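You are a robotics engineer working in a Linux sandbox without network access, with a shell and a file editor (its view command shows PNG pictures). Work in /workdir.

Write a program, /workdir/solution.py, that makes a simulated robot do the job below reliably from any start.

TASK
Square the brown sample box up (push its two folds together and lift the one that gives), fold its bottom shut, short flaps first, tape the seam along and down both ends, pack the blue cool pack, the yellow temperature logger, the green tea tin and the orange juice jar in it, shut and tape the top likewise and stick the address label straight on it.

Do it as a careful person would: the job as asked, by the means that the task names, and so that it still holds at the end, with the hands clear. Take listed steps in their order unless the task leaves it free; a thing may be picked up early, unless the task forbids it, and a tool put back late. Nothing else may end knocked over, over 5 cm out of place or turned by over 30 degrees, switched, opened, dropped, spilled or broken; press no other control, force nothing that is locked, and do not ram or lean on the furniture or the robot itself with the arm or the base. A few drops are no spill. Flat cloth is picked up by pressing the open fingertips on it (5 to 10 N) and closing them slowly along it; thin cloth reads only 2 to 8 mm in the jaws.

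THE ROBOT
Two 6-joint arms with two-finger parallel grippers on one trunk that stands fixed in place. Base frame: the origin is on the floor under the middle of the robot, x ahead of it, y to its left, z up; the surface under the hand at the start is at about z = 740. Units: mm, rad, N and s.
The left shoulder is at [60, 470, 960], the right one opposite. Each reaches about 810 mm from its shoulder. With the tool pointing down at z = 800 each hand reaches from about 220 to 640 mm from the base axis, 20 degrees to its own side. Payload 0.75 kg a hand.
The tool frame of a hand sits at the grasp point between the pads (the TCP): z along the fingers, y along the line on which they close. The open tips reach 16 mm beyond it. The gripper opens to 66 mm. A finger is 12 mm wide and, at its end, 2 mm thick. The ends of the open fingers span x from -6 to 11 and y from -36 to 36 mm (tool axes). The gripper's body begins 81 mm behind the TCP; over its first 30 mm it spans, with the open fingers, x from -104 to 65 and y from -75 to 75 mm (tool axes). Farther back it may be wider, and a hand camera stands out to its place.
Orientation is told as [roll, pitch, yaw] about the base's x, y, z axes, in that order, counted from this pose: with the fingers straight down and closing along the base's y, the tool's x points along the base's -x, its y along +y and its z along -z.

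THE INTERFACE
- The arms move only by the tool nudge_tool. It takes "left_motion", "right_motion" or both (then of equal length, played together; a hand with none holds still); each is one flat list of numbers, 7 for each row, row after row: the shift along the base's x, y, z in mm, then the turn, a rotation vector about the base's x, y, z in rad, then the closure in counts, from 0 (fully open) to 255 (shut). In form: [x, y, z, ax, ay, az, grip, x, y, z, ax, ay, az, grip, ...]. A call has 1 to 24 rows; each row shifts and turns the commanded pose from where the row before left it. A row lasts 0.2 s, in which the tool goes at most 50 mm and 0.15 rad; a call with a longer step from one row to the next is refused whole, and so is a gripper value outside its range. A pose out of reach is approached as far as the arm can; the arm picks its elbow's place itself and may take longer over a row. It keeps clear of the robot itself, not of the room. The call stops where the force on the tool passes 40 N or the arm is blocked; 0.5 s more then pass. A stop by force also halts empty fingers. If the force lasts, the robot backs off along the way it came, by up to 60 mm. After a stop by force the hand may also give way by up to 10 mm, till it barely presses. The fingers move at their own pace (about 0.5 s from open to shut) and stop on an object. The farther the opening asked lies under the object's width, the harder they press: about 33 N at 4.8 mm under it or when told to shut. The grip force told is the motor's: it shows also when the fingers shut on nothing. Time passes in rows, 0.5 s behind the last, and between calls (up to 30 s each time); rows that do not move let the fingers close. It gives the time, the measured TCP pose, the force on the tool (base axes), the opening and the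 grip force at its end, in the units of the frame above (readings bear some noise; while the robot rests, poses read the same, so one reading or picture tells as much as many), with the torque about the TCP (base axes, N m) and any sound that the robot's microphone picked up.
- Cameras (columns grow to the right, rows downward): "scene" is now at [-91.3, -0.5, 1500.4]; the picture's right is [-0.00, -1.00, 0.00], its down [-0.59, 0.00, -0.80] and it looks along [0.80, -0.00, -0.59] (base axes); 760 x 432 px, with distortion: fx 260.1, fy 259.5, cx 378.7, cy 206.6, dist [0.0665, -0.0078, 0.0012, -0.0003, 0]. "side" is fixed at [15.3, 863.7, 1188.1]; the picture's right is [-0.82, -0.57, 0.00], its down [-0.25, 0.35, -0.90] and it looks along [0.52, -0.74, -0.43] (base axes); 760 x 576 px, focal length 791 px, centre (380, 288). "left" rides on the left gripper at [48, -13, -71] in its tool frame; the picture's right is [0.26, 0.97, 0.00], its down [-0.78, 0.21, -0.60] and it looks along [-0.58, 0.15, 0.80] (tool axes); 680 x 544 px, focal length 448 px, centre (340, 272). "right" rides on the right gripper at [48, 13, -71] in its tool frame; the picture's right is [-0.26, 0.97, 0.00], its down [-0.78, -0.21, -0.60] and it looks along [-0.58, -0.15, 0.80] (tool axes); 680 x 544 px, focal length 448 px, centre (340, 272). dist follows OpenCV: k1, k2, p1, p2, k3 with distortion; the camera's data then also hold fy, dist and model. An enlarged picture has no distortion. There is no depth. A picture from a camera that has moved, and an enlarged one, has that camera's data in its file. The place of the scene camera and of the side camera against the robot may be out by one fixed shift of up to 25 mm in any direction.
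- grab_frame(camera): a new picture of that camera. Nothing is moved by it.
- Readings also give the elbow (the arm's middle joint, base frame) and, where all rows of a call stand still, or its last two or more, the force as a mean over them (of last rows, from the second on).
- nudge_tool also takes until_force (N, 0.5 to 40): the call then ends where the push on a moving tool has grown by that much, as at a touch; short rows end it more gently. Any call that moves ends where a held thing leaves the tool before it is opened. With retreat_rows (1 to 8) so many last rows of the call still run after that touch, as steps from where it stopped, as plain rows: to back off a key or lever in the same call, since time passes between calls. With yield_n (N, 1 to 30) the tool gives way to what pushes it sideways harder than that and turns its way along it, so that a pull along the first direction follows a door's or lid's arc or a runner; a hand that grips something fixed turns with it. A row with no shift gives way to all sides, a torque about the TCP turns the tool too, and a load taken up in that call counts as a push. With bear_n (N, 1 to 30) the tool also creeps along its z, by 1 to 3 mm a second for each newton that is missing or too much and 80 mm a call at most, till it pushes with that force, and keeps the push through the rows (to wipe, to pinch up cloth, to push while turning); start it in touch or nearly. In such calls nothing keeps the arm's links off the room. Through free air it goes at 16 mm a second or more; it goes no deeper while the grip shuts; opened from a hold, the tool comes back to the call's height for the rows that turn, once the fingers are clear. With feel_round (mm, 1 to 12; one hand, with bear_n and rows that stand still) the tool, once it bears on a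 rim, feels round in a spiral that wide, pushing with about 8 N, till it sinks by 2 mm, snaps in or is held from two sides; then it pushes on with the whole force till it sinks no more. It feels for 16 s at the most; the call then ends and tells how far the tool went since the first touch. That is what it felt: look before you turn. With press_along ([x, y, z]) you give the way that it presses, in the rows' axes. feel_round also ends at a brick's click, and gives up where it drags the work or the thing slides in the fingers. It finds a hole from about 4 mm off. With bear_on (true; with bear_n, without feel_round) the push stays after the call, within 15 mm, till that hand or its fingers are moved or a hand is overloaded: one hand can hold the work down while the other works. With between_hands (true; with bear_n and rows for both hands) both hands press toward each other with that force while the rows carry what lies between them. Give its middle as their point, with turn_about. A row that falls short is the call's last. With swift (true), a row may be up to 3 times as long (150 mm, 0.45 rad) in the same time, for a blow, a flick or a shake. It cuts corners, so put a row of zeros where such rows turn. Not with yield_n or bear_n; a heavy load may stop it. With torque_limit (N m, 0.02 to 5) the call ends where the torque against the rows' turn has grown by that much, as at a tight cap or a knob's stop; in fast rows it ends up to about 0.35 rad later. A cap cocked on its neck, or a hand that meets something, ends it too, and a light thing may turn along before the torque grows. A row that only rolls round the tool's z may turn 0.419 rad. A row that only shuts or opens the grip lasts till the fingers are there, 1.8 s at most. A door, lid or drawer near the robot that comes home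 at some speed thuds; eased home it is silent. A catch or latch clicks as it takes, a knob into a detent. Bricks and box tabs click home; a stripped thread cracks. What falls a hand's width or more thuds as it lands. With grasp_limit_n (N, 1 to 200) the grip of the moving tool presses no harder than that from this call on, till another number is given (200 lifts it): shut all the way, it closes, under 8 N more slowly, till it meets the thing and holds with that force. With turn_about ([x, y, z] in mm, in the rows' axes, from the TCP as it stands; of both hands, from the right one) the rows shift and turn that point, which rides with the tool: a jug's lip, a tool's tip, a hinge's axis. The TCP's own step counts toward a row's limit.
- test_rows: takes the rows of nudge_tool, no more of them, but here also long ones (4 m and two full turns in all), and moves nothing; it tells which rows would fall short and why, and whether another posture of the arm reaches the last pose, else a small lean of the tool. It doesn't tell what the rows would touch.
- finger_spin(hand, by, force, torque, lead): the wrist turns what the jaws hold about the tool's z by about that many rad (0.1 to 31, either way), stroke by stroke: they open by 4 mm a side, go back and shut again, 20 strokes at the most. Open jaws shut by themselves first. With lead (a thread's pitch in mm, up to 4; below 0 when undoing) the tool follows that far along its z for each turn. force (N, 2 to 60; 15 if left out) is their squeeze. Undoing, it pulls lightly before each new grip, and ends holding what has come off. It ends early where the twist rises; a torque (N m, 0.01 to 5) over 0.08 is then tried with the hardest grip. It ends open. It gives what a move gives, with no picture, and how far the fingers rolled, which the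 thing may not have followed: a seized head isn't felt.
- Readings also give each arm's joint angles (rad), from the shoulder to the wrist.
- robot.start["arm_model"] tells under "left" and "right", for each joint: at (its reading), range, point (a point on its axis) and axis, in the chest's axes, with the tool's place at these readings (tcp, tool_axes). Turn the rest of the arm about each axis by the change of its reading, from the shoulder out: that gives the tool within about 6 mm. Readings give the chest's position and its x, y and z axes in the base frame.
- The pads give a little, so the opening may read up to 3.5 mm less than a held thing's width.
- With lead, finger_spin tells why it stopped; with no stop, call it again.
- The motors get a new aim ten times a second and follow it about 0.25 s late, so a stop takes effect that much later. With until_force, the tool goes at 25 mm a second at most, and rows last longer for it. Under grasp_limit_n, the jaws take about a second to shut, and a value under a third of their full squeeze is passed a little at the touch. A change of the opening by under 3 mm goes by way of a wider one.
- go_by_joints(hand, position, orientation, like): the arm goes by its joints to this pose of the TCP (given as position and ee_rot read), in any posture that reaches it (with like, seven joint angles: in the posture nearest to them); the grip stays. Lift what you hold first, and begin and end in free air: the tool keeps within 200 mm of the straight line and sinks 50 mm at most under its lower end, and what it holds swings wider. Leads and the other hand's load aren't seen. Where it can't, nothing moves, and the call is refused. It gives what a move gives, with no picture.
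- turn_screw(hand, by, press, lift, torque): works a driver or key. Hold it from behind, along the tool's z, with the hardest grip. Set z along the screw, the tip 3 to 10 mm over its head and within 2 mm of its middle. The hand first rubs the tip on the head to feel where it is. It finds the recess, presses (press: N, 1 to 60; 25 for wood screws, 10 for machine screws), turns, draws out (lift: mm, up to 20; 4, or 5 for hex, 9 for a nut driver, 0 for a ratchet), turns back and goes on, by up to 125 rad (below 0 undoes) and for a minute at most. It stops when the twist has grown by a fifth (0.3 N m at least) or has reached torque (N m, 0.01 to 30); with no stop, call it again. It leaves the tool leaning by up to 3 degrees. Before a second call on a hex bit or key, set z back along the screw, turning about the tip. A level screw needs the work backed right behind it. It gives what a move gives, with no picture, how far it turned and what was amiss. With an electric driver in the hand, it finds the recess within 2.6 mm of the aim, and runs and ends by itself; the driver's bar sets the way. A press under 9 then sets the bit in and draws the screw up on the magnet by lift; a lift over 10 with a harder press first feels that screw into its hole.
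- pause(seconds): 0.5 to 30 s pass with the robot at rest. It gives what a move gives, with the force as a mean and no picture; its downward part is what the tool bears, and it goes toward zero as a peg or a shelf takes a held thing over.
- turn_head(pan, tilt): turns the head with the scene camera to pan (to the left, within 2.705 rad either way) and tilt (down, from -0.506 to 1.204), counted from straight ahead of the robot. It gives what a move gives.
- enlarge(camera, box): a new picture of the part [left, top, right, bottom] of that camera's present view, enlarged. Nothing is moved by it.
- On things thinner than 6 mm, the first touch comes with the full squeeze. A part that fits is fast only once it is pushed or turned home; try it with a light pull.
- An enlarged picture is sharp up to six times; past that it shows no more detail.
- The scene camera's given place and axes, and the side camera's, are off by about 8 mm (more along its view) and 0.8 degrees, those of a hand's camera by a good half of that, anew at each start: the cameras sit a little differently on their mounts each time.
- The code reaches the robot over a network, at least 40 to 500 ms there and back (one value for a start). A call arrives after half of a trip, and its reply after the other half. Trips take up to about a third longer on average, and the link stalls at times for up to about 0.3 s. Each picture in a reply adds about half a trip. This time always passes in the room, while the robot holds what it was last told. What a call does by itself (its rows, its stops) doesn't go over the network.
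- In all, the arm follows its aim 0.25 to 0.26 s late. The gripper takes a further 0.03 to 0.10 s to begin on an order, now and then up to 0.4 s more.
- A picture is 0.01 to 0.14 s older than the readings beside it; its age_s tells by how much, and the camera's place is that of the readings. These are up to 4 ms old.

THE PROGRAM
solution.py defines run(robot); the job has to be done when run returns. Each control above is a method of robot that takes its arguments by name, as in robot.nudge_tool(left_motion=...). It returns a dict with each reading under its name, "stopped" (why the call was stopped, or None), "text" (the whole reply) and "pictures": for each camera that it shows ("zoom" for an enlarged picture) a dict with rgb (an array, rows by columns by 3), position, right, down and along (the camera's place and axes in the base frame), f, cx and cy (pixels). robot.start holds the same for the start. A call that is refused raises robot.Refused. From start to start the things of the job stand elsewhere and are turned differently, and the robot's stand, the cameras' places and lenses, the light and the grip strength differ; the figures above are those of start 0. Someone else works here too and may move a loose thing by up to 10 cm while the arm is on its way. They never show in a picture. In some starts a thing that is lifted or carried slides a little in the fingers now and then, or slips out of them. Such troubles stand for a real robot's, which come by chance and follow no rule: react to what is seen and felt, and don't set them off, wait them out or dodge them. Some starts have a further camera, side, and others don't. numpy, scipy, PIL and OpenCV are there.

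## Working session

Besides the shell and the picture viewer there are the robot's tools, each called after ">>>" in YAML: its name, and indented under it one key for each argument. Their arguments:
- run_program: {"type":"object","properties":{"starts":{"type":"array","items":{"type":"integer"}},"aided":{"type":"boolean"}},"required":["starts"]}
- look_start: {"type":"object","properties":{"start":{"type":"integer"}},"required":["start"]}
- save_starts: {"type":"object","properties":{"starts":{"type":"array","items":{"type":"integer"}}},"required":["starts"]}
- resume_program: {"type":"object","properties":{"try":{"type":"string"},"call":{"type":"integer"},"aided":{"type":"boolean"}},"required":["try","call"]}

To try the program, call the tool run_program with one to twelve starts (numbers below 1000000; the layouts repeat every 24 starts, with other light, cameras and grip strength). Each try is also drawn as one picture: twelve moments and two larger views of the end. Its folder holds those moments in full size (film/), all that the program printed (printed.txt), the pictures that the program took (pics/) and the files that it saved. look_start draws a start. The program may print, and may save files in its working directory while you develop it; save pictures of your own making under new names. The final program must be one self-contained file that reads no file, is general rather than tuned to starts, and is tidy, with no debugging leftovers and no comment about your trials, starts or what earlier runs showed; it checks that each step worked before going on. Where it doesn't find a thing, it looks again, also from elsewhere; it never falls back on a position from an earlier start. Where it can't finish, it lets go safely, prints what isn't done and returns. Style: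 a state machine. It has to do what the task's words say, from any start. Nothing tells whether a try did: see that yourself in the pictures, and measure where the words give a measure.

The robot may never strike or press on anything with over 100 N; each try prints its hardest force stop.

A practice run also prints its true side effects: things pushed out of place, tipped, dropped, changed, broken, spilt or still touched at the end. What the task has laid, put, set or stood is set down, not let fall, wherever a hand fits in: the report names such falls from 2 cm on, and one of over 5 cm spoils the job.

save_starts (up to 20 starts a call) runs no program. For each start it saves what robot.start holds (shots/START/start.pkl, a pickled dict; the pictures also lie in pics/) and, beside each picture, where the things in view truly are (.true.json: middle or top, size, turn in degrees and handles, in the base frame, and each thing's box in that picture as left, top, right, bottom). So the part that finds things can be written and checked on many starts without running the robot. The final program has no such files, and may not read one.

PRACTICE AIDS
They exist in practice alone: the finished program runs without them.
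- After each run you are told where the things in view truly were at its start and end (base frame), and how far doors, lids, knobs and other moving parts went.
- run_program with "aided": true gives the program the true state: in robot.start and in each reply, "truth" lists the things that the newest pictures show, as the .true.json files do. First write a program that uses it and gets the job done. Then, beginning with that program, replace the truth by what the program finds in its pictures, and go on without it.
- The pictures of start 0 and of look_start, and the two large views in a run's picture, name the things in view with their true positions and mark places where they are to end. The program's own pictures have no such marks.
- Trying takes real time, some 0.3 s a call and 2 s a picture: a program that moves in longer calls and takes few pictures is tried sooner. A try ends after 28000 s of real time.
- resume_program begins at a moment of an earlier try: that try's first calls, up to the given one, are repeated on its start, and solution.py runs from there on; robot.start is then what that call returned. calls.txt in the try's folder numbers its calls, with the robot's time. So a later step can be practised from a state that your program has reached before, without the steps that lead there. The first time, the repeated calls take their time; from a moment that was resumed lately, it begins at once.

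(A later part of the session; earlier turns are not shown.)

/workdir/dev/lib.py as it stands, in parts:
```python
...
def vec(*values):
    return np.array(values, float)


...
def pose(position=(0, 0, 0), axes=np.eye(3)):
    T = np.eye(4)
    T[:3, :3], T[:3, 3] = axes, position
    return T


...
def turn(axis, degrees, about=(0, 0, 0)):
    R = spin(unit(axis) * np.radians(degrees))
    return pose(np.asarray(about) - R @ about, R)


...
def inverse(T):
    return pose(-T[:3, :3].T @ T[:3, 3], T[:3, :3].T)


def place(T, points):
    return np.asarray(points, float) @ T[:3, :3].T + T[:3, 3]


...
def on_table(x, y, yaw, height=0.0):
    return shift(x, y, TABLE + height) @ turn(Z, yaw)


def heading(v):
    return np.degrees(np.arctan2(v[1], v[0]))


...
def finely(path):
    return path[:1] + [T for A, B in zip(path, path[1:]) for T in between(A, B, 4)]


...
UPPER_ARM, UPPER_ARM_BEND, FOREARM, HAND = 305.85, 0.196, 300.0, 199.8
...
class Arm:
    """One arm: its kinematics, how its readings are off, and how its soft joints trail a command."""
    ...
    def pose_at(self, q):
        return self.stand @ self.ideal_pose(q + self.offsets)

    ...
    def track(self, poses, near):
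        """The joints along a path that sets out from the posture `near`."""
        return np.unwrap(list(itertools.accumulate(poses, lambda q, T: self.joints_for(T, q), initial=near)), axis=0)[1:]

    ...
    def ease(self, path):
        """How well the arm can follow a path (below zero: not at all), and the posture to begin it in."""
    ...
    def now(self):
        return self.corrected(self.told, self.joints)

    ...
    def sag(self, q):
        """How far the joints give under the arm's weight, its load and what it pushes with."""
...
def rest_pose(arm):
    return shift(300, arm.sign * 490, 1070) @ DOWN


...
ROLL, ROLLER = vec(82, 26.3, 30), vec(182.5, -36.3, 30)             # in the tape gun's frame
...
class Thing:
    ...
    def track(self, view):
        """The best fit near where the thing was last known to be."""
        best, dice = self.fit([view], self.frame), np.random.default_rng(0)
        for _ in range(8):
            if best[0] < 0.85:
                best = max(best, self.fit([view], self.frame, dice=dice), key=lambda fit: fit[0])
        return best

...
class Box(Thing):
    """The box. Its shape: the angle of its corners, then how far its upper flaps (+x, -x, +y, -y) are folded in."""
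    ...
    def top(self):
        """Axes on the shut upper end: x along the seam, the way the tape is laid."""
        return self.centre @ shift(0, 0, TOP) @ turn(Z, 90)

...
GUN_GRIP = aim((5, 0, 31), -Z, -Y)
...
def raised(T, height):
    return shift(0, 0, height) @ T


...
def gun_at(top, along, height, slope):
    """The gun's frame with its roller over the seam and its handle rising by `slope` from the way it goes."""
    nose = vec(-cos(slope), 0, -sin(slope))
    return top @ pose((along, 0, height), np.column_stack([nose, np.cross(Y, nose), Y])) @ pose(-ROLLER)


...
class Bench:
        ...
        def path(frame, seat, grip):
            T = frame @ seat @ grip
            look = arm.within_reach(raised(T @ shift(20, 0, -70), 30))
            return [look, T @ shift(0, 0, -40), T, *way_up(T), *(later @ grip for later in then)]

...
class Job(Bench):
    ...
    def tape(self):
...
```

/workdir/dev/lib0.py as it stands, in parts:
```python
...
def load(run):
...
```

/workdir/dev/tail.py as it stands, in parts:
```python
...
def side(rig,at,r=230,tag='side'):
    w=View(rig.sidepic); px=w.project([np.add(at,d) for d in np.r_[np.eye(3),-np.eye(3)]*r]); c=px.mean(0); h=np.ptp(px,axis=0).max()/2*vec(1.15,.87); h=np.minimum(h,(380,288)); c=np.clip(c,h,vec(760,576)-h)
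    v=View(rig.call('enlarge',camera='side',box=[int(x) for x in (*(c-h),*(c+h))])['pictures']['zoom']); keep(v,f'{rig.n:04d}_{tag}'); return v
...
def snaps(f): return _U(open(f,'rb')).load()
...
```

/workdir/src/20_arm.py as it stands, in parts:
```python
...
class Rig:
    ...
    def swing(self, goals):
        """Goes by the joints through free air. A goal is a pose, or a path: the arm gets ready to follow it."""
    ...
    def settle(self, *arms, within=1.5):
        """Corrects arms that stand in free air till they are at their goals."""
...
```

```bash
cd /workdir && ls runs/051_start2/views | sed -n '/018/p'; ls runs/051_start6/views | grep -E "018|045"; ls runs/051_start7/views | grep -E "021|046"; cat ts tp; cat mont.py
```

```text
0186_head.pkl
0186_head.png
0187_head.pkl
0187_head.png
0189_right.pkl
0189_right.png
0045_head.pkl
0045_head.png
0180_head.pkl
0180_head.png
0181_head.pkl
0181_head.png
0183_right.pkl
0183_right.png
0185_head.pkl
0185_head.png
0450_head.pkl
0450_head.png
0452_right.pkl
0452_right.png
0454_head.pkl
0454_head.png
0456_right.pkl
0456_right.png
0021_right.pkl
0021_right.png
0212_head.pkl
0212_head.png
0213_head.pkl
0213_head.png
0215_right.pkl
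0215_right.png
0217_head.pkl
0217_head.png
0466_head.pkl
0466_head.png
0467_head.pkl
0467_head.png
0469_right.pkl
0469_right.png
#!/bin/bash
# ts run_start : start wall moments
r=${1/_/_start}
for n in $(grep "roll \[-135.7  -46" runs/$r/notes.txt | awk '{print $1}'); do ./gp $1 $n $((n+6)) | sed -E 's/grip.*yaw/yaw/; s/tilt //; s/\.( |\])/\1/g; s/ +/ /g'; done
#!/bin/bash
# tp run_start : key taping moments (top at -15, far corner) + tape contrast
r=${1/_/_start}; grep -h "held tape\|M .* tape" runs/$r/notes.txt | cut -c1-105
for n in $(grep "roll \[-15 " runs/$r/notes.txt | awk '{print $1}'); do m=$(awk -v n=$n '$1>n && /press r/{print $1; exit}' runs/$r/notes.txt); ./gp $1 $n $((m+2)) | awk -v n=$n -v m=$m '$1==n||$1>=m-4' | sed -E 's/grip.*yaw/yaw/; s/tilt [0-9]+//; s/\.( |\])/\1/g; s/ +/ /g'; done
#!/usr/bin/env python3
"""mont.py out cols width files... : montage"""
import sys
from PIL import Image, ImageDraw
out,cols,w=sys.argv[1],int(sys.argv[2]),int(sys.argv[3])
ims=[]
for f in sys.argv[4:]:
    im=Image.open(f).convert('RGB'); im=im.resize((w,int(im.height*w/im.width)),Image.LANCZOS)
    ImageDraw.Draw(im).text((3,3),f.split('/')[-1],fill=(255,255,0)); ims.append(im)
rows=[ims[i:i+cols] for i in range(0,len(ims),cols)]
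H=sum(max(i.height for i in r) for r in rows)
W=Image.new('RGB',(w*cols,H));y=0
for r in rows:
    for j,i in enumerate(r): W.paste(i,(j*w,y))
    y+=max(i.height for i in r)
W.save(out)
```

```bash
cd /workdir && python3 mont.py v/m.png 3 480 runs/051_start2/views/0187_head.png runs/051_start6/views/0181_head.png runs/051_start6/views/0450_head.png runs/051_start7/views/0213_head.png runs/051_start7/views/0467_head.png runs/051_start0/views/0186_head.png runs/051_start2/views/0189_right.png runs/051_start6/views/0183_right.png runs/051_start6/views/0452_right.png
```

```text
(no output)
```

View /workdir/v/m.png

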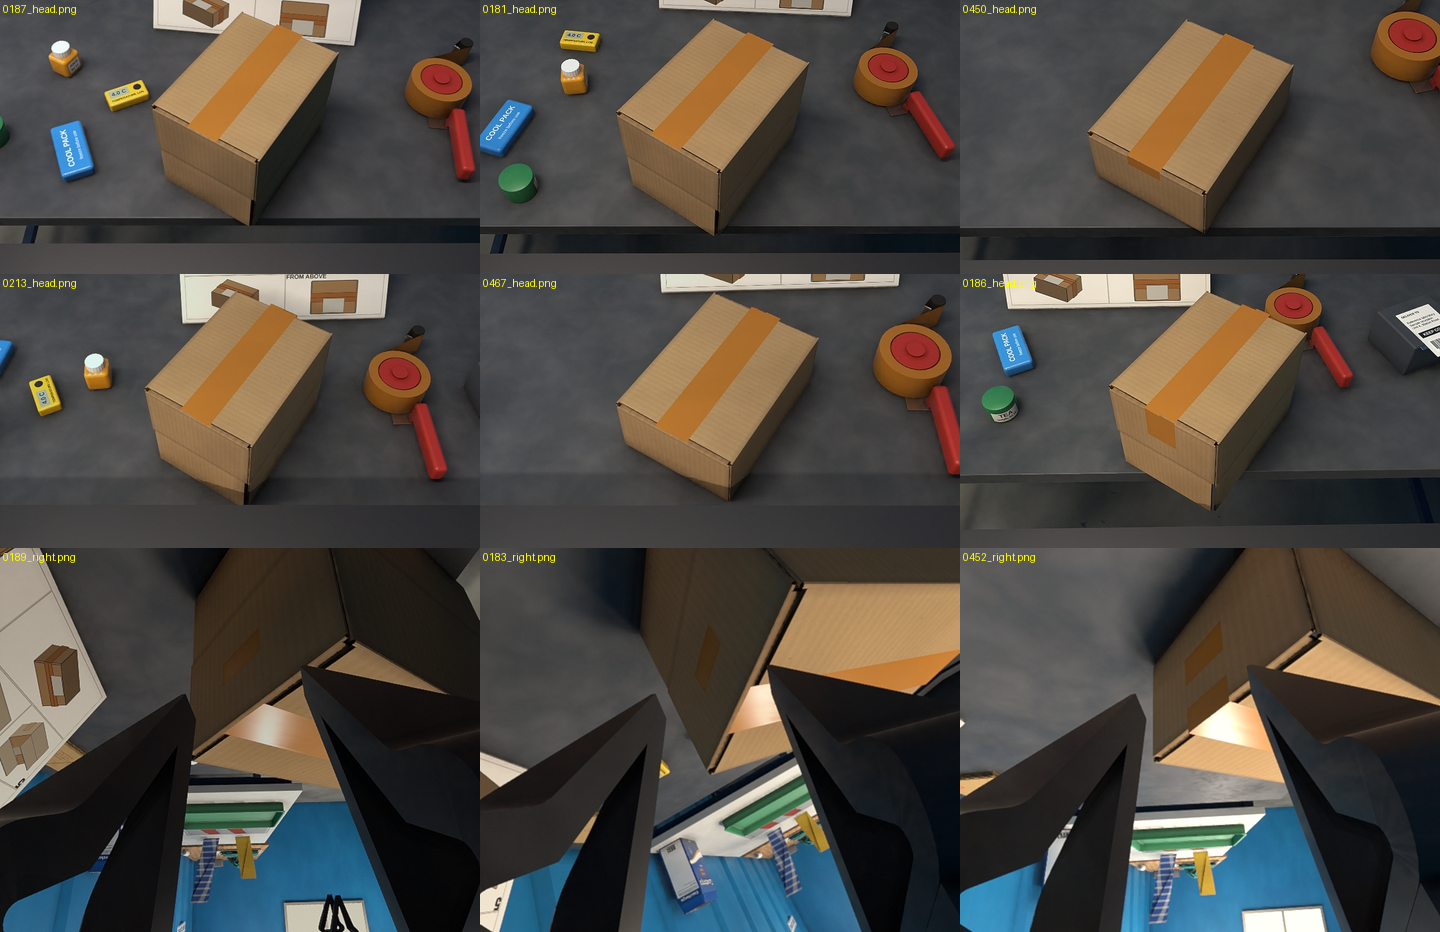

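```bash
cd /workdir && cat gp; for s in 0 1 2 4 5 6 7; do python3 - <<P
import pickle
L=pickle.load(open('runs/051_start$s/log.pkl','rb'))
print($s,max(r.get('right_finger_force',0) for n,a,k,r,p in L), end='; ')
P
done; echo; grep -n "== tape\|== take_gun\|== return_gun" runs/051_start[0267]/notes.txt | cut -c1-90
```

```text
#!/usr/bin/env python3
# gp run_start first last : true gun in hand / roller over the box
import sys,pickle,glob
sys.path.insert(0,'/workdir/dev')
import lib
from lib import *
r=glob.glob('/workdir/runs/'+sys.argv[1].replace('_','_start'))[0]
class U(pickle.Unpickler):
    def persistent_load(s,n): return getattr(lib,n)
S={d['n']:d for d in U(open(r+'/snaps.pkl','rb')).load()}
for n,name,k,rep,pics in pickle.load(open(r+'/log.pkl','rb')):
    if int(sys.argv[2])<=n<=int(sys.argv[3]) and n in S:
        d=S[n]; T={t['name']:t for t in rep.get('truth',[])}
        if 'red tape gun' not in T: continue
        t=T['red tape gun']; a=Arm.__new__(Arm); a.__dict__.update(d['arms'][1]); g=d['state']['gauge']; top=d['state']['box'].top
        G=a.now@inverse(GUN_GRIP); c,h=place(inverse(G)@g,[t['centre'],t['handles'][0]]); c0,h0=ROLL+(-36.8,-10,-1),ROLL+(-130.6,-26.6,-1); H=d['state'].get('held'); G2=a.now@inverse(H.grip) if H else G
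        v,v0=c-h,c0-h0; pitch=np.degrees(np.arctan2(v[2],v[0])); yaw=heading(v)-heading(v0)
        F=G@pose(h)@turn(Y,-pitch)@turn(Z,yaw)@pose(-h0)
        print(n,'grip',place(inverse(F),a.now[:3,3]).round()[::2],'pitch %.0f yaw %.0f'%(pitch,yaw),'tilt',t['tilt'],'read',place(inverse(top)@G2,ROLLER).round(),'true',place(inverse(top)@F,ROLLER).round(),'w',a.width,rep.get('heard') or '')
0 33.7; 1 33.7; 2 23.6; 4 27.8; 5 33.8; 6 23.7; 7 22.6; 
runs/051_start0/notes.txt:34:== take_gun bottom call 135 t 249 cpu 16
runs/051_start0/notes.txt:37:== tape bottom call 146 t 270 cpu 18
runs/051_start0/notes.txt:68:== return_gun bottom call 173 t 327 cpu 18
runs/051_start0/notes.txt:134:== take_gun top call 399 t 714 cpu 27
runs/051_start0/notes.txt:137:== tape top call 410 t 735 cpu 28
runs/051_start0/notes.txt:169:== return_gun top call 442 t 800 cpu 29
runs/051_start2/notes.txt:38:== take_gun bottom call 135 t 247 cpu 18
runs/051_start2/notes.txt:41:== tape bottom call 145 t 267 cpu 19
runs/051_start2/notes.txt:69:== return_gun bottom call 174 t 326 cpu 19
runs/051_start6/notes.txt:34:== take_gun bottom call 128 t 239 cpu 17
runs/051_start6/notes.txt:37:== tape bottom call 138 t 260 cpu 17
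runs/051_start6/notes.txt:65:== return_gun bottom call 168 t 321 cpu 18
runs/051_start6/notes.txt:133:== take_gun top call 395 t 711 cpu 27
runs/051_start6/notes.txt:136:== tape top call 405 t 731 cpu 28
runs/051_start6/notes.txt:167:== return_gun top call 435 t 796 cpu 29
runs/051_start7/notes.txt:107:== take_gun bottom call 159 t 338 cpu 22
runs/051_start7/notes.txt:118:== tape bottom call 169 t 361 cpu 23
runs/051_start7/notes.txt:171:== return_gun bottom call 200 t 430 cpu 24
runs/051_start7/notes.txt:408:== take_gun top call 412 t 856 cpu 33
runs/051_start7/notes.txt:419:== tape top call 422 t 879 cpu 34
runs/051_start7/notes.txt:469:== return_gun top call 452 t 952 cpu 35
```

```bash
cd /workdir && f(){ sed -E 's/\.( |\])/\1/g; s/ +/ /g; s/\[ /[/g'; }; echo 0; ./gp 051_0 148 173 | f; echo 2;  ./gp 051_2 143 174 | f
```

```text
0
149 grip [3 26] pitch -3 yaw -0 tilt 92 read [-163 1 -42] true [-163 -2 -42] w 21.9 
150 grip [3 26] pitch -3 yaw 0 tilt 92 read [-139 -0 -39] true [-139 -1 -40] w 21.9 
151 grip [3 26] pitch -3 yaw 1 tilt 92 read [-135 -2 -37] true [-138 -3 -42] w 21.9 rip
152 grip [3 26] pitch -3 yaw 4 tilt 92 read [-130 -2 -36] true [-138 -2 -48] w 22.5 
153 grip [2 26] pitch -3 yaw 7 tilt 91 read [-124 -4 11] true [-139 -5 -6] w 23.4 rip
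154 grip [1 25] pitch -3 yaw 1 tilt 91 read [-135 -2 23] true [-137 -1 19] w 22.0 
155 grip [1 25] pitch -3 yaw 1 tilt 91 read [-101 -1 25] true [-105 -1 22] w 21.9 
156 grip [1 25] pitch -2 yaw -0 tilt 91 read [-102 -2 16] true [-103 2 14] w 21.9 rip
157 grip [2 25] pitch -2 yaw -0 tilt 91 read [-65 0 16] true [-65 3 14] w 21.9 rip
158 grip [2 24] pitch -2 yaw -0 tilt 91 read [-9 -3 16] true [-8 2 14] w 21.9 rip, rip
159 grip [2 25] pitch -2 yaw -0 tilt 91 read [-6 -2 14] true [-7 -0 14] w 21.9 
160 grip [2 25] pitch -2 yaw -0 tilt 91 read [-6 -1 14] true [-6 3 14] w 21.9 
161 grip [2 25] pitch -2 yaw -0 tilt 91 read [-6 -1 14] true [-6 3 14] w 21.9 
162 grip [3 25] pitch -2 yaw 0 tilt 90 read [-6 -1 14] true [-7 2 14] w 21.9 
164 grip [3 24] pitch -2 yaw -0 tilt 88 read [138 4 -3] true [138 9 -2] w 21.9 rip
165 grip [2 24] pitch -1 yaw -0 tilt 90 read [146 3 10] true [145 9 12] w 21.9 
166 grip [2 24] pitch -1 yaw -0 tilt 89 read [143 -0 -7] true [144 6 -6] w 21.9 
167 grip [3 24] pitch -1 yaw -1 tilt 90 read [139 -3 -11] true [140 4 -10] w 21.9 
168 grip [3 24] pitch -1 yaw -5 tilt 90 read [130 -4 -6] true [140 4 -15] w 22.7 rip
169 grip [3 25] pitch 0 yaw -7 tilt 90 read [124 -1 -31] true [139 8 -45] w 23.3 rip
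170 grip [4 25] pitch -0 yaw -7 tilt 89 read [125 -4 -36] true [147 5 -41] w 23.3 
171 grip [3 24] pitch -1 yaw -5 tilt 90 read [148 -2 99] true [163 6 99] w 22.7 snap
172 grip [3 24] pitch -1 yaw -5 tilt 90 read [147 -3 100] true [162 5 100] w 22.7 
173 grip [3 25] pitch -1 yaw -5 tilt 90 read [148 -3 101] true [162 5 101] w 22.7 
2
143 grip [9 30] pitch 0 yaw -1 tilt 8 read [-419 242 -169] true [-415 245 -168] w 23.4 
144 grip [8 28] pitch -7 yaw -1 tilt 75 read [-396 286 -91] true [-390 271 -97] w 21.8 
145 grip [8 28] pitch -7 yaw -1 tilt 75 read [-396 286 -90] true [-390 271 -98] w 21.8 
146 grip [1 26] pitch -11 yaw -0 tilt 100 read [-177 -1 49] true [-175 -29 48] w 21.8 
148 grip [0 26] pitch -10 yaw -0 tilt 92 read [-162 -0 -38] true [-161 -3 -38] w 21.8 
149 grip [1 26] pitch -10 yaw -0 tilt 92 read [-162 -0 -40] true [-161 -2 -39] w 21.8 
150 grip [1 26] pitch -10 yaw -0 tilt 92 read [-160 -0 -42] true [-159 -2 -41] w 22.1 
151 grip [0 26] pitch -10 yaw 0 tilt 92 read [-139 1 -43] true [-139 -2 -44] w 22.1 
152 grip [0 26] pitch -10 yaw 3 tilt 91 read [-132 0 -41] true [-137 -2 -48] w 22.3 rip
153 grip [-0 26] pitch -10 yaw 7 tilt 92 read [-125 -1 -37] true [-138 -2 -55] w 23.1 
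154 grip [-1 26] pitch -10 yaw 9 tilt 91 read [-119 -5 11] true [-139 -9 -11] w 23.8 
155 grip [-3 26] pitch -11 yaw 1 tilt 92 read [-136 -1 17] true [-138 -5 13] w 21.9 
156 grip [-2 26] pitch -11 yaw 0 tilt 92 read [-102 -0 19] true [-103 -5 17] w 21.9 
157 grip [-2 26] pitch -10 yaw 0 tilt 93 read [-103 -0 16] true [-105 -3 14] w 21.9 snap, rip
158 grip [-2 26] pitch -11 yaw -0 tilt 93 read [-67 -1 16] true [-67 -6 14] w 21.9 rip
159 grip [-1 27] pitch -11 yaw -0 tilt 93 read [-11 -1 16] true [-12 -7 15] w 21.9 rip, rip
160 grip [-2 28] pitch -10 yaw 0 tilt 93 read [-10 -1 14] true [-11 -5 15] w 21.9 
161 grip [-2 28] pitch -10 yaw 0 tilt 93 read [-9 -0 14] true [-10 -4 15] w 21.9 
162 grip [-2 28] pitch -10 yaw -0 tilt 93 read [-9 -0 14] true [-10 -5 15] w 21.9 
163 grip [-2 27] pitch -11 yaw 0 tilt 93 read [-9 0 14] true [-11 -6 15] w 21.9 
165 grip [0 30] pitch -8 yaw 4 tilt 90 read [124 -1 9] true [113 -1 13] w 22.4 rip, rip
166 grip [-1 31] pitch -7 yaw -1 tilt 90 read [145 2 4] true [146 3 4] w 21.9 
167 grip [-0 32] pitch -7 yaw -1 tilt 90 read [141 2 -11] true [144 3 -11] w 21.9 
168 grip [-1 32] pitch -7 yaw -1 tilt 90 read [137 -3 -9] true [138 0 -8] w 21.9 
169 grip [-2 32] pitch -7 yaw -8 tilt 90 read [123 -5 -4] true [139 -3 -22] w 23.2 
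170 grip [-2 31] pitch -7 yaw -10 tilt 91 read [118 -2 -31] true [138 -0 -52] w 23.7 
171 grip [-2 30] pitch -8 yaw -10 tilt 90 read [117 -4 -34] true [146 -3 -44] w 23.8 
172 grip [-3 30] pitch -9 yaw -6 tilt 92 read [151 -3 99] true [167 -6 98] w 22.7 snap
173 grip [-3 30] pitch -9 yaw -6 tilt 92 read [151 -4 101] true [167 -6 99] w 22.7 
174 grip [-3 29] pitch -9 yaw -6 tilt 92 read [150 -4 101] true [167 -7 100] w 22.7 
```

```bash
cd /workdir && sed -n 41,69p runs/051_start2/notes.txt | sed -E 's/\.( |\])/\1/g; s/ +/ /g; s/\[ /[/g' | cut -c1-130
```

```text
== tape bottom call 145 t 267 cpu 19
 147 held tape gun q 0.40 [1.4 0 1.8 0 8.2 0 ] w 21.8 true off [-1.5 -0.6 1.9] [-1.1 1.1 5 ] tilt 100
 148 roll [-160 -42 120] -> [-162.3 -0.4 -38.5] w 21.8 q4 -0.85
 151 roll [-135.7 -42 130 ] -> [-138.8 0.6 -43.4] w 22.1 q4 -0.91
 ! 152 ['heard: rip']
 152 press r 6N off [-3.3 1.6 1.1] F [1.5 -3 -2.4]
 153 press r 9N off [-8.1 6.9 4.6] F [4.5 -2.9 -1.7]
 154 roll [-135.7 10 125 ] (9, 0) -> [-118.6 -5.3 10.6] w 23.8 q4 -0.83
 155 roll [-135.7 24 105 ] -> [-135.8 -0.7 17.2] w 21.9 q4 -0.67
 156 roll [-103 24 88] -> [-102.2 -0.1 19.3] w 21.9 q4 -0.44
 ! 157 ['heard: snap, rip']
 157 roll [-103 12 85] (0, -5) -> [-102.8 -0.2 16 ] w 21.9 q4 -0.42
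 ! 158 ['heard: rip']
 158 roll [-70 12 85] (1, -5) -> [-66.7 -0.9 16.1] w 21.9 q4 -0.37
 ! 159 ['heard: rip, rip']
 159 roll [-15 12 80] (1, -5) -> [-11.4 -1.2 15.8] w 21.9 q4 -0.27
 163 press l 12N off [0.7 -3.8 -1.2] F [-7.1 6.3 20.9]
 ! 164 ['heard: rip, rip']
 ! 165 ['heard: rip, rip']
 165 roll [128 12 66] (0, -5) -> [123.7 -1.1 8.5] w 22.4 q4 -0.57
 166 roll [140.7 12 35 ] -> [144.6 2.3 4.2] w 21.9 q4 -0.87
 167 roll [140.7 -6 30 ] -> [141.3 1.6 -11.2] w 21.9 q4 -0.91
 168 roll [132.7 -6 30 ] -> [137.2 -3.1 -8.7] w 21.9 q4 -0.90
 169 press r 7N off [11.2 -1.3 1.6] F [-3.7 8.9 -6.9]
 170 roll [132.7 -36 30 ] (-7.5, 0) -> [118.3 -2.3 -30.7] w 23.7 q4 -0.93
 171 roll [132.7 -36 58 ] (-4, 0) -> [117.3 -4.2 -34.4] w 23.8 q4 -0.69
 ! 172 ['heard: snap']
 172 roll [150 100 75] -> [150.5 -3.3 99.4] w 22.7 q4 -0.50
== return_gun bottom call 174 t 326 cpu 19
```

```bash
cd /workdir && cat > gf <<'E'
#!/usr/bin/env python3
# gf run_start [first last] : estimated roller force (along, up), true slope, twist on the walls
import sys,pickle,glob
sys.path.insert(0,'/workdir/dev')
import lib
from lib import *
r=glob.glob('/workdir/runs/'+sys.argv[1].replace('_','_start'))[0]
class U(pickle.Unpickler):
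    def persistent_load(s,n): return getattr(lib,n)
S={d['n']:d for d in U(open(r+'/snaps.pkl','rb')).load()}
for n,name,k,rep,pics in pickle.load(open(r+'/log.pkl','rb')):
    if n in S and S[n]['state']['state'].startswith('tape') and S[n]['state']['held']:
        d=S[n]; T={t['name']:t for t in rep.get('truth',[])}
        if 'red tape gun' not in T: continue
        t=T['red tape gun']; a=Arm.__new__(Arm); a.__dict__.update(d['arms'][1]); g=d['state']['gauge']; top=d['state']['box'].top
        push=top[:3,:3].T@a.push
        if len(sys.argv)>2 and not int(sys.argv[2])<=n<=int(sys.argv[3]) or len(sys.argv)==2 and abs(push[0])<4.5: continue
        G=a.now@inverse(GUN_GRIP); c,h=place(inverse(G)@g,[t['centre'],t['handles'][0]]); c0,h0=ROLL+(-36.8,-10,-1),ROLL+(-130.6,-26.6,-1); H=d['state'].get('held'); G2=a.now@inverse(H.grip)
        v,v0=c-h,c0-h0; pitch=np.degrees(np.arctan2(v[2],v[0])); yaw=heading(v)-heading(v0)
        F=G@pose(h)@turn(Y,-pitch)@turn(Z,yaw)@pose(-h0); B=inverse(top)@F
        p0=a.pushing.copy(); q=a.aim_joints; s0=a.sag(q); ax=0 if abs(push[0])>abs(push[2]) else 2; u=top[:3,ax]*np.sign(push[ax] or 1)
        a.pushing=p0+u; soft=-(place(a.pose_at(q+a.sag(q)-s0),a.push_point)-place(a.goal,a.push_point))@u
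        off=(place(a.now,a.push_point)-place(a.goal,a.push_point))@u
        print(n,'cmd %.1f est %.1f (%.1f mm/N) F %.1f'%(abs(push[ax]),abs(push[ax])-off/soft,soft,-a.force@u),'twist %.0f slope %.0f'%(yaw,np.degrees(np.arctan2(-B[2,0],-B[0,0]))),'read %d %d'%tuple(place(inverse(top)@G2,ROLLER)[::2].round()),'true %d %d'%tuple(place(B,ROLLER)[::2].round()),'w',a.width,rep.get('heard') or '')
E
chmod +x gf; for s in 0 4 2 6 7; do echo $s; ./gf 051_$s; done
```

```text
0
151 cmd 6.0 est 5.9 (3.2 mm/N) F 6.8 twist 1 slope 129 read -135 -37 true -138 -42 w 21.9 rip
152 cmd 9.0 est 7.3 (3.2 mm/N) F 8.4 twist 4 slope 127 read -130 -36 true -138 -48 w 22.5 
153 cmd 9.0 est 5.5 (3.4 mm/N) F 5.1 twist 7 slope 120 read -124 11 true -139 -6 w 23.4 rip
168 cmd 7.5 est 6.6 (3.3 mm/N) F 9.7 twist -5 slope 34 read 130 -6 true 140 -15 w 22.7 rip
169 cmd 7.5 est 4.9 (3.3 mm/N) F 6.2 twist -7 slope 35 read 124 -31 true 139 -45 w 23.3 rip
417 cmd 6.0 est 6.1 (3.4 mm/N) F 4.6 twist 1 slope 130 read -136 -40 true -137 -43 w 21.8 rip
418 cmd 9.0 est 7.5 (3.4 mm/N) F 2.3 twist 4 slope 128 read -131 -38 true -138 -50 w 22.2 snap, rip
419 cmd 9.0 est 5.8 (3.6 mm/N) F 10.2 twist 6 slope 122 read -124 6 true -137 -9 w 23.0 snap, rip, rip
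437 cmd 7.5 est 5.8 (3.4 mm/N) F 8.5 twist -6 slope 36 read 127 -9 true 139 -20 w 22.6 rip
438 cmd 7.5 est 4.3 (3.4 mm/N) F 1.6 twist -8 slope 37 read 122 -35 true 139 -53 w 23.3 rip, snap, rip
4
152 cmd 6.0 est 5.4 (3.1 mm/N) F 5.7 twist 4 slope 127 read -134 -42 true -141 -56 w 22.3 rip
153 cmd 9.0 est 6.2 (3.1 mm/N) F 4.2 twist 8 slope 124 read -127 -41 true -140 -63 w 23.4 
154 cmd 9.0 est 4.6 (3.3 mm/N) F 5.6 twist 10 slope 118 read -121 10 true -141 -16 w 23.6 rip
169 cmd 7.5 est 4.9 (3.4 mm/N) F 9.7 twist -7 slope 36 read 124 -5 true 136 -22 w 23.4 
170 cmd 7.5 est 3.6 (3.4 mm/N) F 4.4 twist -9 slope 37 read 120 -31 true 135 -53 w 23.8 rip
428 cmd 6.0 est 5.7 (3.4 mm/N) F 0.1 twist 2 slope 129 read -135 -40 true -140 -45 w 22.0 rip
429 cmd 9.0 est 6.3 (3.4 mm/N) F 2.9 twist 6 slope 125 read -127 -39 true -141 -55 w 22.9 snap, rip
430 cmd 9.0 est 4.6 (3.5 mm/N) F 9.0 twist 8 slope 120 read -120 5 true -139 -14 w 23.0 snap, rip, rip
446 cmd 7.5 est 4.8 (3.5 mm/N) F 7.6 twist -8 slope 36 read 123 -7 true 137 -25 w 23.5 rip
447 cmd 7.5 est 3.5 (3.5 mm/N) F 0.4 twist -10 slope 38 read 118 -33 true 137 -57 w 24.1 rip, snap, rip
2
152 cmd 6.0 est 4.9 (3.3 mm/N) F 2.9 twist 3 slope 129 read -132 -41 true -137 -48 w 22.3 rip
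153 cmd 9.0 est 5.8 (3.3 mm/N) F 5.4 twist 7 slope 126 read -125 -37 true -138 -55 w 23.1 
154 cmd 9.0 est 4.2 (3.5 mm/N) F 3.5 twist 9 slope 119 read -119 11 true -139 -11 w 23.8 
169 cmd 7.5 est 4.4 (3.3 mm/N) F 8.0 twist -8 slope 37 read 123 -4 true 139 -22 w 23.2 
170 cmd 7.5 est 3.2 (3.3 mm/N) F 2.7 twist -10 slope 38 read 118 -31 true 138 -52 w 23.7 
6
146 cmd 6.0 est 5.0 (3.2 mm/N) F 4.1 twist 4 slope 128 read -133 -40 true -141 -50 w 22.3 rip
147 cmd 9.0 est 5.7 (3.2 mm/N) F 3.3 twist 7 slope 125 read -125 -38 true -141 -58 w 23.1 
148 cmd 9.0 est 4.2 (3.4 mm/N) F 4.9 twist 9 slope 119 read -119 9 true -140 -13 w 23.8 
163 cmd 7.5 est 4.6 (3.3 mm/N) F 8.4 twist -7 slope 36 read 123 -8 true 136 -25 w 23.3 
164 cmd 7.5 est 3.6 (3.3 mm/N) F 4.6 twist -10 slope 38 read 120 -32 true 138 -54 w 23.6 
412 cmd 6.0 est 4.9 (3.4 mm/N) F 1.6 twist 3 slope 128 read -132 -40 true -139 -46 w 22.5 rip
413 cmd 9.0 est 5.8 (3.4 mm/N) F 3.6 twist 6 slope 126 read -125 -38 true -139 -54 w 23.0 snap, rip
414 cmd 9.0 est 3.9 (3.6 mm/N) F 11.6 twist 9 slope 120 read -118 6 true -137 -15 w 23.8 snap, rip
430 cmd 7.5 est 4.3 (3.4 mm/N) F 7.5 twist -9 slope 38 read 122 -9 true 138 -31 w 24.0 rip
431 cmd 7.5 est 3.3 (3.4 mm/N) F 0.2 twist -11 slope 39 read 118 -34 true 140 -59 w 24.0 
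7
176 cmd 6.0 est 4.5 (3.1 mm/N) F 6.2 twist 6 slope 124 read -131 -41 true -139 -62 w 23.0 
177 cmd 7.5 est 4.7 (3.1 mm/N) F 4.6 twist 8 slope 123 read -127 -40 true -139 -66 w 23.6 
178 cmd 9.0 est 4.6 (3.1 mm/N) F 5.7 twist 11 slope 121 read -122 -39 true -140 -72 w 24.5 
179 cmd 12.0 est 5.7 (3.1 mm/N) F 5.1 twist 13 slope 120 read -116 -37 true -139 -76 w 25.3 
180 cmd 12.0 est 4.7 (3.2 mm/N) F 3.9 twist 14 slope 116 read -112 10 true -138 -29 w 25.3 rip
195 cmd 7.5 est 4.4 (3.1 mm/N) F 9.6 twist -8 slope 36 read 123 -7 true 136 -24 w 23.2 
196 cmd 7.5 est 3.4 (3.1 mm/N) F 4.4 twist -9 slope 37 read 120 -32 true 136 -51 w 23.7 
429 cmd 6.0 est 5.1 (3.4 mm/N) F 0.2 twist 4 slope 128 read -133 -38 true -139 -51 w 22.6 rip
430 cmd 9.0 est 5.9 (3.4 mm/N) F -0.3 twist 8 slope 125 read -125 -38 true -138 -60 w 23.6 
431 cmd 9.0 est 3.8 (3.5 mm/N) F 11.3 twist 10 slope 118 read -117 8 true -139 -19 w 24.2 rip
447 cmd 7.5 est 4.3 (3.3 mm/N) F 7.8 twist -9 slope 37 read 122 -9 true 138 -28 w 23.5 
448 cmd 7.5 est 3.0 (3.3 mm/N) F 0.7 twist -11 slope 39 read 118 -34 true 139 -57 w 24.2 
```

```bash
cd /workdir
cat > dev/a50.py <<'E'
import sys; sys.path.insert(0,'/workdir/dev')
from lib import *
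import pickle
np.set_printoptions(precision=2,suppress=True,linewidth=200)
a=Arm('right',pickle.load(open('/workdir/shots/3/start.pkl','rb')))
b=Box(); b.shape=vec(90,90,90,90,90)
for stage in('bottom','top'):
  b.stage=stage
  for at in((366,-10),(386,-10),(386,20)):
    b.frame=on_table(*at,58)
    for tilt in(0,10,20):
        g=GUN_GRIP@turn(Y,tilt)
        C=((-175,40,110),(-160,-40,140),(-130,-40,145),(-130,10,148),(-110,12,88),(0,12,80),(128,12,66),(137,0,10),(130,-36,18))
        P=[gun_at(b.top,*c)@g for c in C]; e,q=a.ease(P); t=a.track(finely(P),q)
        print(stage,at,tilt,'ease %.2f'%e,'lo',t.min(0),'hi',t.max(0),'z',P[-1][:3,3].round(),place(P[-1],-HAND*Z).round())
E
python3 dev/a50.py; python3 - <<'P'
import json,glob
for s in (0,2,7):
    f=glob.glob(f'/workdir/shots/{s}/pics/*scene*.true.json')[0]
    d=json.load(open(f)); d=d if isinstance(d,list) else d.get('things',d)
    print([ (t['name'],t.get('centre') or t.get('top'),t.get('size')) for t in d if 'brown' not in t['name'] and ('card' in t['name'] or 'feeder' in t['name'] or 'label' in t['name'])])
P
```

```text
bottom (366, -10) 0 ease 0.22 lo [ 0.25  0.08  1.48 -1.21 -0.95 -2.1 ] hi [ 1.7   0.71  1.95  0.94 -0.46  1.8 ] z [122. 142. 983.] [ 16. -28. 983.]
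bottom (366, -10) 10 ease 0.08 lo [ 0.22  0.04  1.35 -1.6  -1.01 -2.3 ] hi [ 1.75  0.73  1.87  1.31 -0.17  2.05] z [122. 142. 983.] [-11.  -8. 994.]
bottom (366, -10) 20 ease 0.06 lo [ 0.2   0.04  1.18 -1.73  0.12 -1.3 ] hi [1.79 0.78 1.76 1.61 1.14 1.05] z [122. 142. 983.] [ -33.   17. 1004.]
bottom (386, -10) 0 ease 0.22 lo [ 0.24  0.11  1.37 -1.26 -0.93 -2.07] hi [ 1.66  0.76  1.91  0.89 -0.45  1.86] z [142. 142. 983.] [ 36. -28. 983.]
bottom (386, -10) 10 ease 0.08 lo [ 0.21  0.08  1.23 -1.65 -0.98 -2.28] hi [ 1.71  0.79  1.83  1.28 -0.17  2.12] z [142. 142. 983.] [  9.  -8. 994.]
bottom (386, -10) 20 ease 0.07 lo [ 0.19  0.08  1.03 -1.76  0.13 -1.27] hi [1.75 0.85 1.72 1.57 1.11 1.02] z [142. 142. 983.] [ -13.   17. 1004.]
bottom (386, 20) 0 ease 0.21 lo [ 0.3   0.18  1.32 -1.25 -0.88 -2.14] hi [ 1.65  0.79  1.8   0.94 -0.42  1.85] z [142. 172. 983.] [ 36.   2. 983.]
bottom (386, 20) 10 ease 0.07 lo [ 0.26  0.15  1.18 -1.67 -0.95 -2.37] hi [ 1.7   0.82  1.72  1.36 -0.13  2.14] z [142. 172. 983.] [  9.  22. 994.]
bottom (386, 20) 20 ease 0.08 lo [ 0.24  0.15  0.97 -1.72  0.16 -1.19] hi [1.74 0.88 1.61 1.57 1.09 0.94] z [142. 172. 983.] [ -13.   47. 1004.]
top (366, -10) 0 ease 0.23 lo [ 0.25  0.24  1.45 -1.   -1.05 -1.93] hi [ 1.7   0.89  2.06  0.84 -0.73  1.62] z [122. 142. 898.] [ 16. -28. 898.]
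top (366, -10) 10 ease 0.22 lo [ 0.22  0.17  1.35 -1.35 -1.08 -2.12] hi [ 1.75  0.9   2.01  1.11 -0.44  1.85] z [122. 142. 898.] [-11.  -8. 909.]
top (366, -10) 20 ease 0.08 lo [ 0.2   0.14  1.2  -1.72 -1.18 -2.3 ] hi [ 1.79  0.93  1.93  1.43 -0.16  2.08] z [122. 142. 898.] [-33.  17. 919.]
top (386, -10) 0 ease 0.19 lo [ 0.24  0.26  1.34 -1.05 -1.03 -1.9 ] hi [ 1.66  0.94  2.02  0.79 -0.72  1.68] z [142. 142. 898.] [ 36. -28. 898.]
top (386, -10) 10 ease 0.17 lo [ 0.21  0.2   1.22 -1.4  -1.06 -2.09] hi [ 1.71  0.96  1.97  1.07 -0.43  1.92] z [142. 142. 898.] [  9.  -8. 909.]
top (386, -10) 20 ease 0.07 lo [ 0.19  0.17  1.05 -1.76 -1.15 -2.28] hi [ 1.75  1.    1.89  1.4  -0.14  2.16] z [142. 142. 898.] [-13.  17. 919.]
top (386, 20) 0 ease 0.17 lo [ 0.3   0.33  1.29 -1.02 -0.97 -1.97] hi [ 1.65  0.97  1.91  0.83 -0.67  1.67] z [142. 172. 898.] [ 36.   2. 898.]
top (386, 20) 10 ease 0.16 lo [ 0.26  0.27  1.17 -1.39 -1.01 -2.18] hi [ 1.7   0.98  1.87  1.11 -0.39  1.93] z [142. 172. 898.] [  9.  22. 909.]
top (386, 20) 20 ease 0.06 lo [ 0.24  0.24  1.   -1.79 -1.12 -2.38] hi [ 1.74  1.02  1.78  1.49 -0.12  2.19] z [142. 172. 898.] [-13.  47. 919.]
[('address label', [561.0, -421.0, 815.0], [76.0, 114.0, 0.0])]
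[('address label', [394.0, -546.0, 815.0], [76.0, 114.0, 0.0])]
[('address label', [384.0, -498.0, 815.0], [76.0, 114.0, 0.0])]
```

```bash
cd /workdir && cat > dev/e50.py <<'E'
def main(rig,S,tag):
    a=rig.right; b=Box(); b.shape=vec(90,90,90,90,90); b.stage='top'
    rig.swing({x:rest_pose(x) for x in rig.arms}); a.opening=22
    for at,tilt,slope in(((366,-10),0,15),((366,-10),10,15),((396,-10),0,15),((396,-10),0,5)):
        b.frame=on_table(*at,58); T=gun_at(b.top,130,-36,slope)@GUN_GRIP@turn(Y,tilt); T=raised(T,950-T[2,3])
        rig.swing({a:[T,raised(T,-50)]}); rig.settle(a)
        r=rig.robot.test_rows(right_motion=[0,0,-6,0,0,0,170]*22)
        print(at,tilt,slope,'cmd z',a.command[2,3].round(),'now',a.now[2,3].round(),r['text'][:420])
    side(rig,(100,50,880),300)
E
./b dev/e50.py
```

```text
(no output)
```

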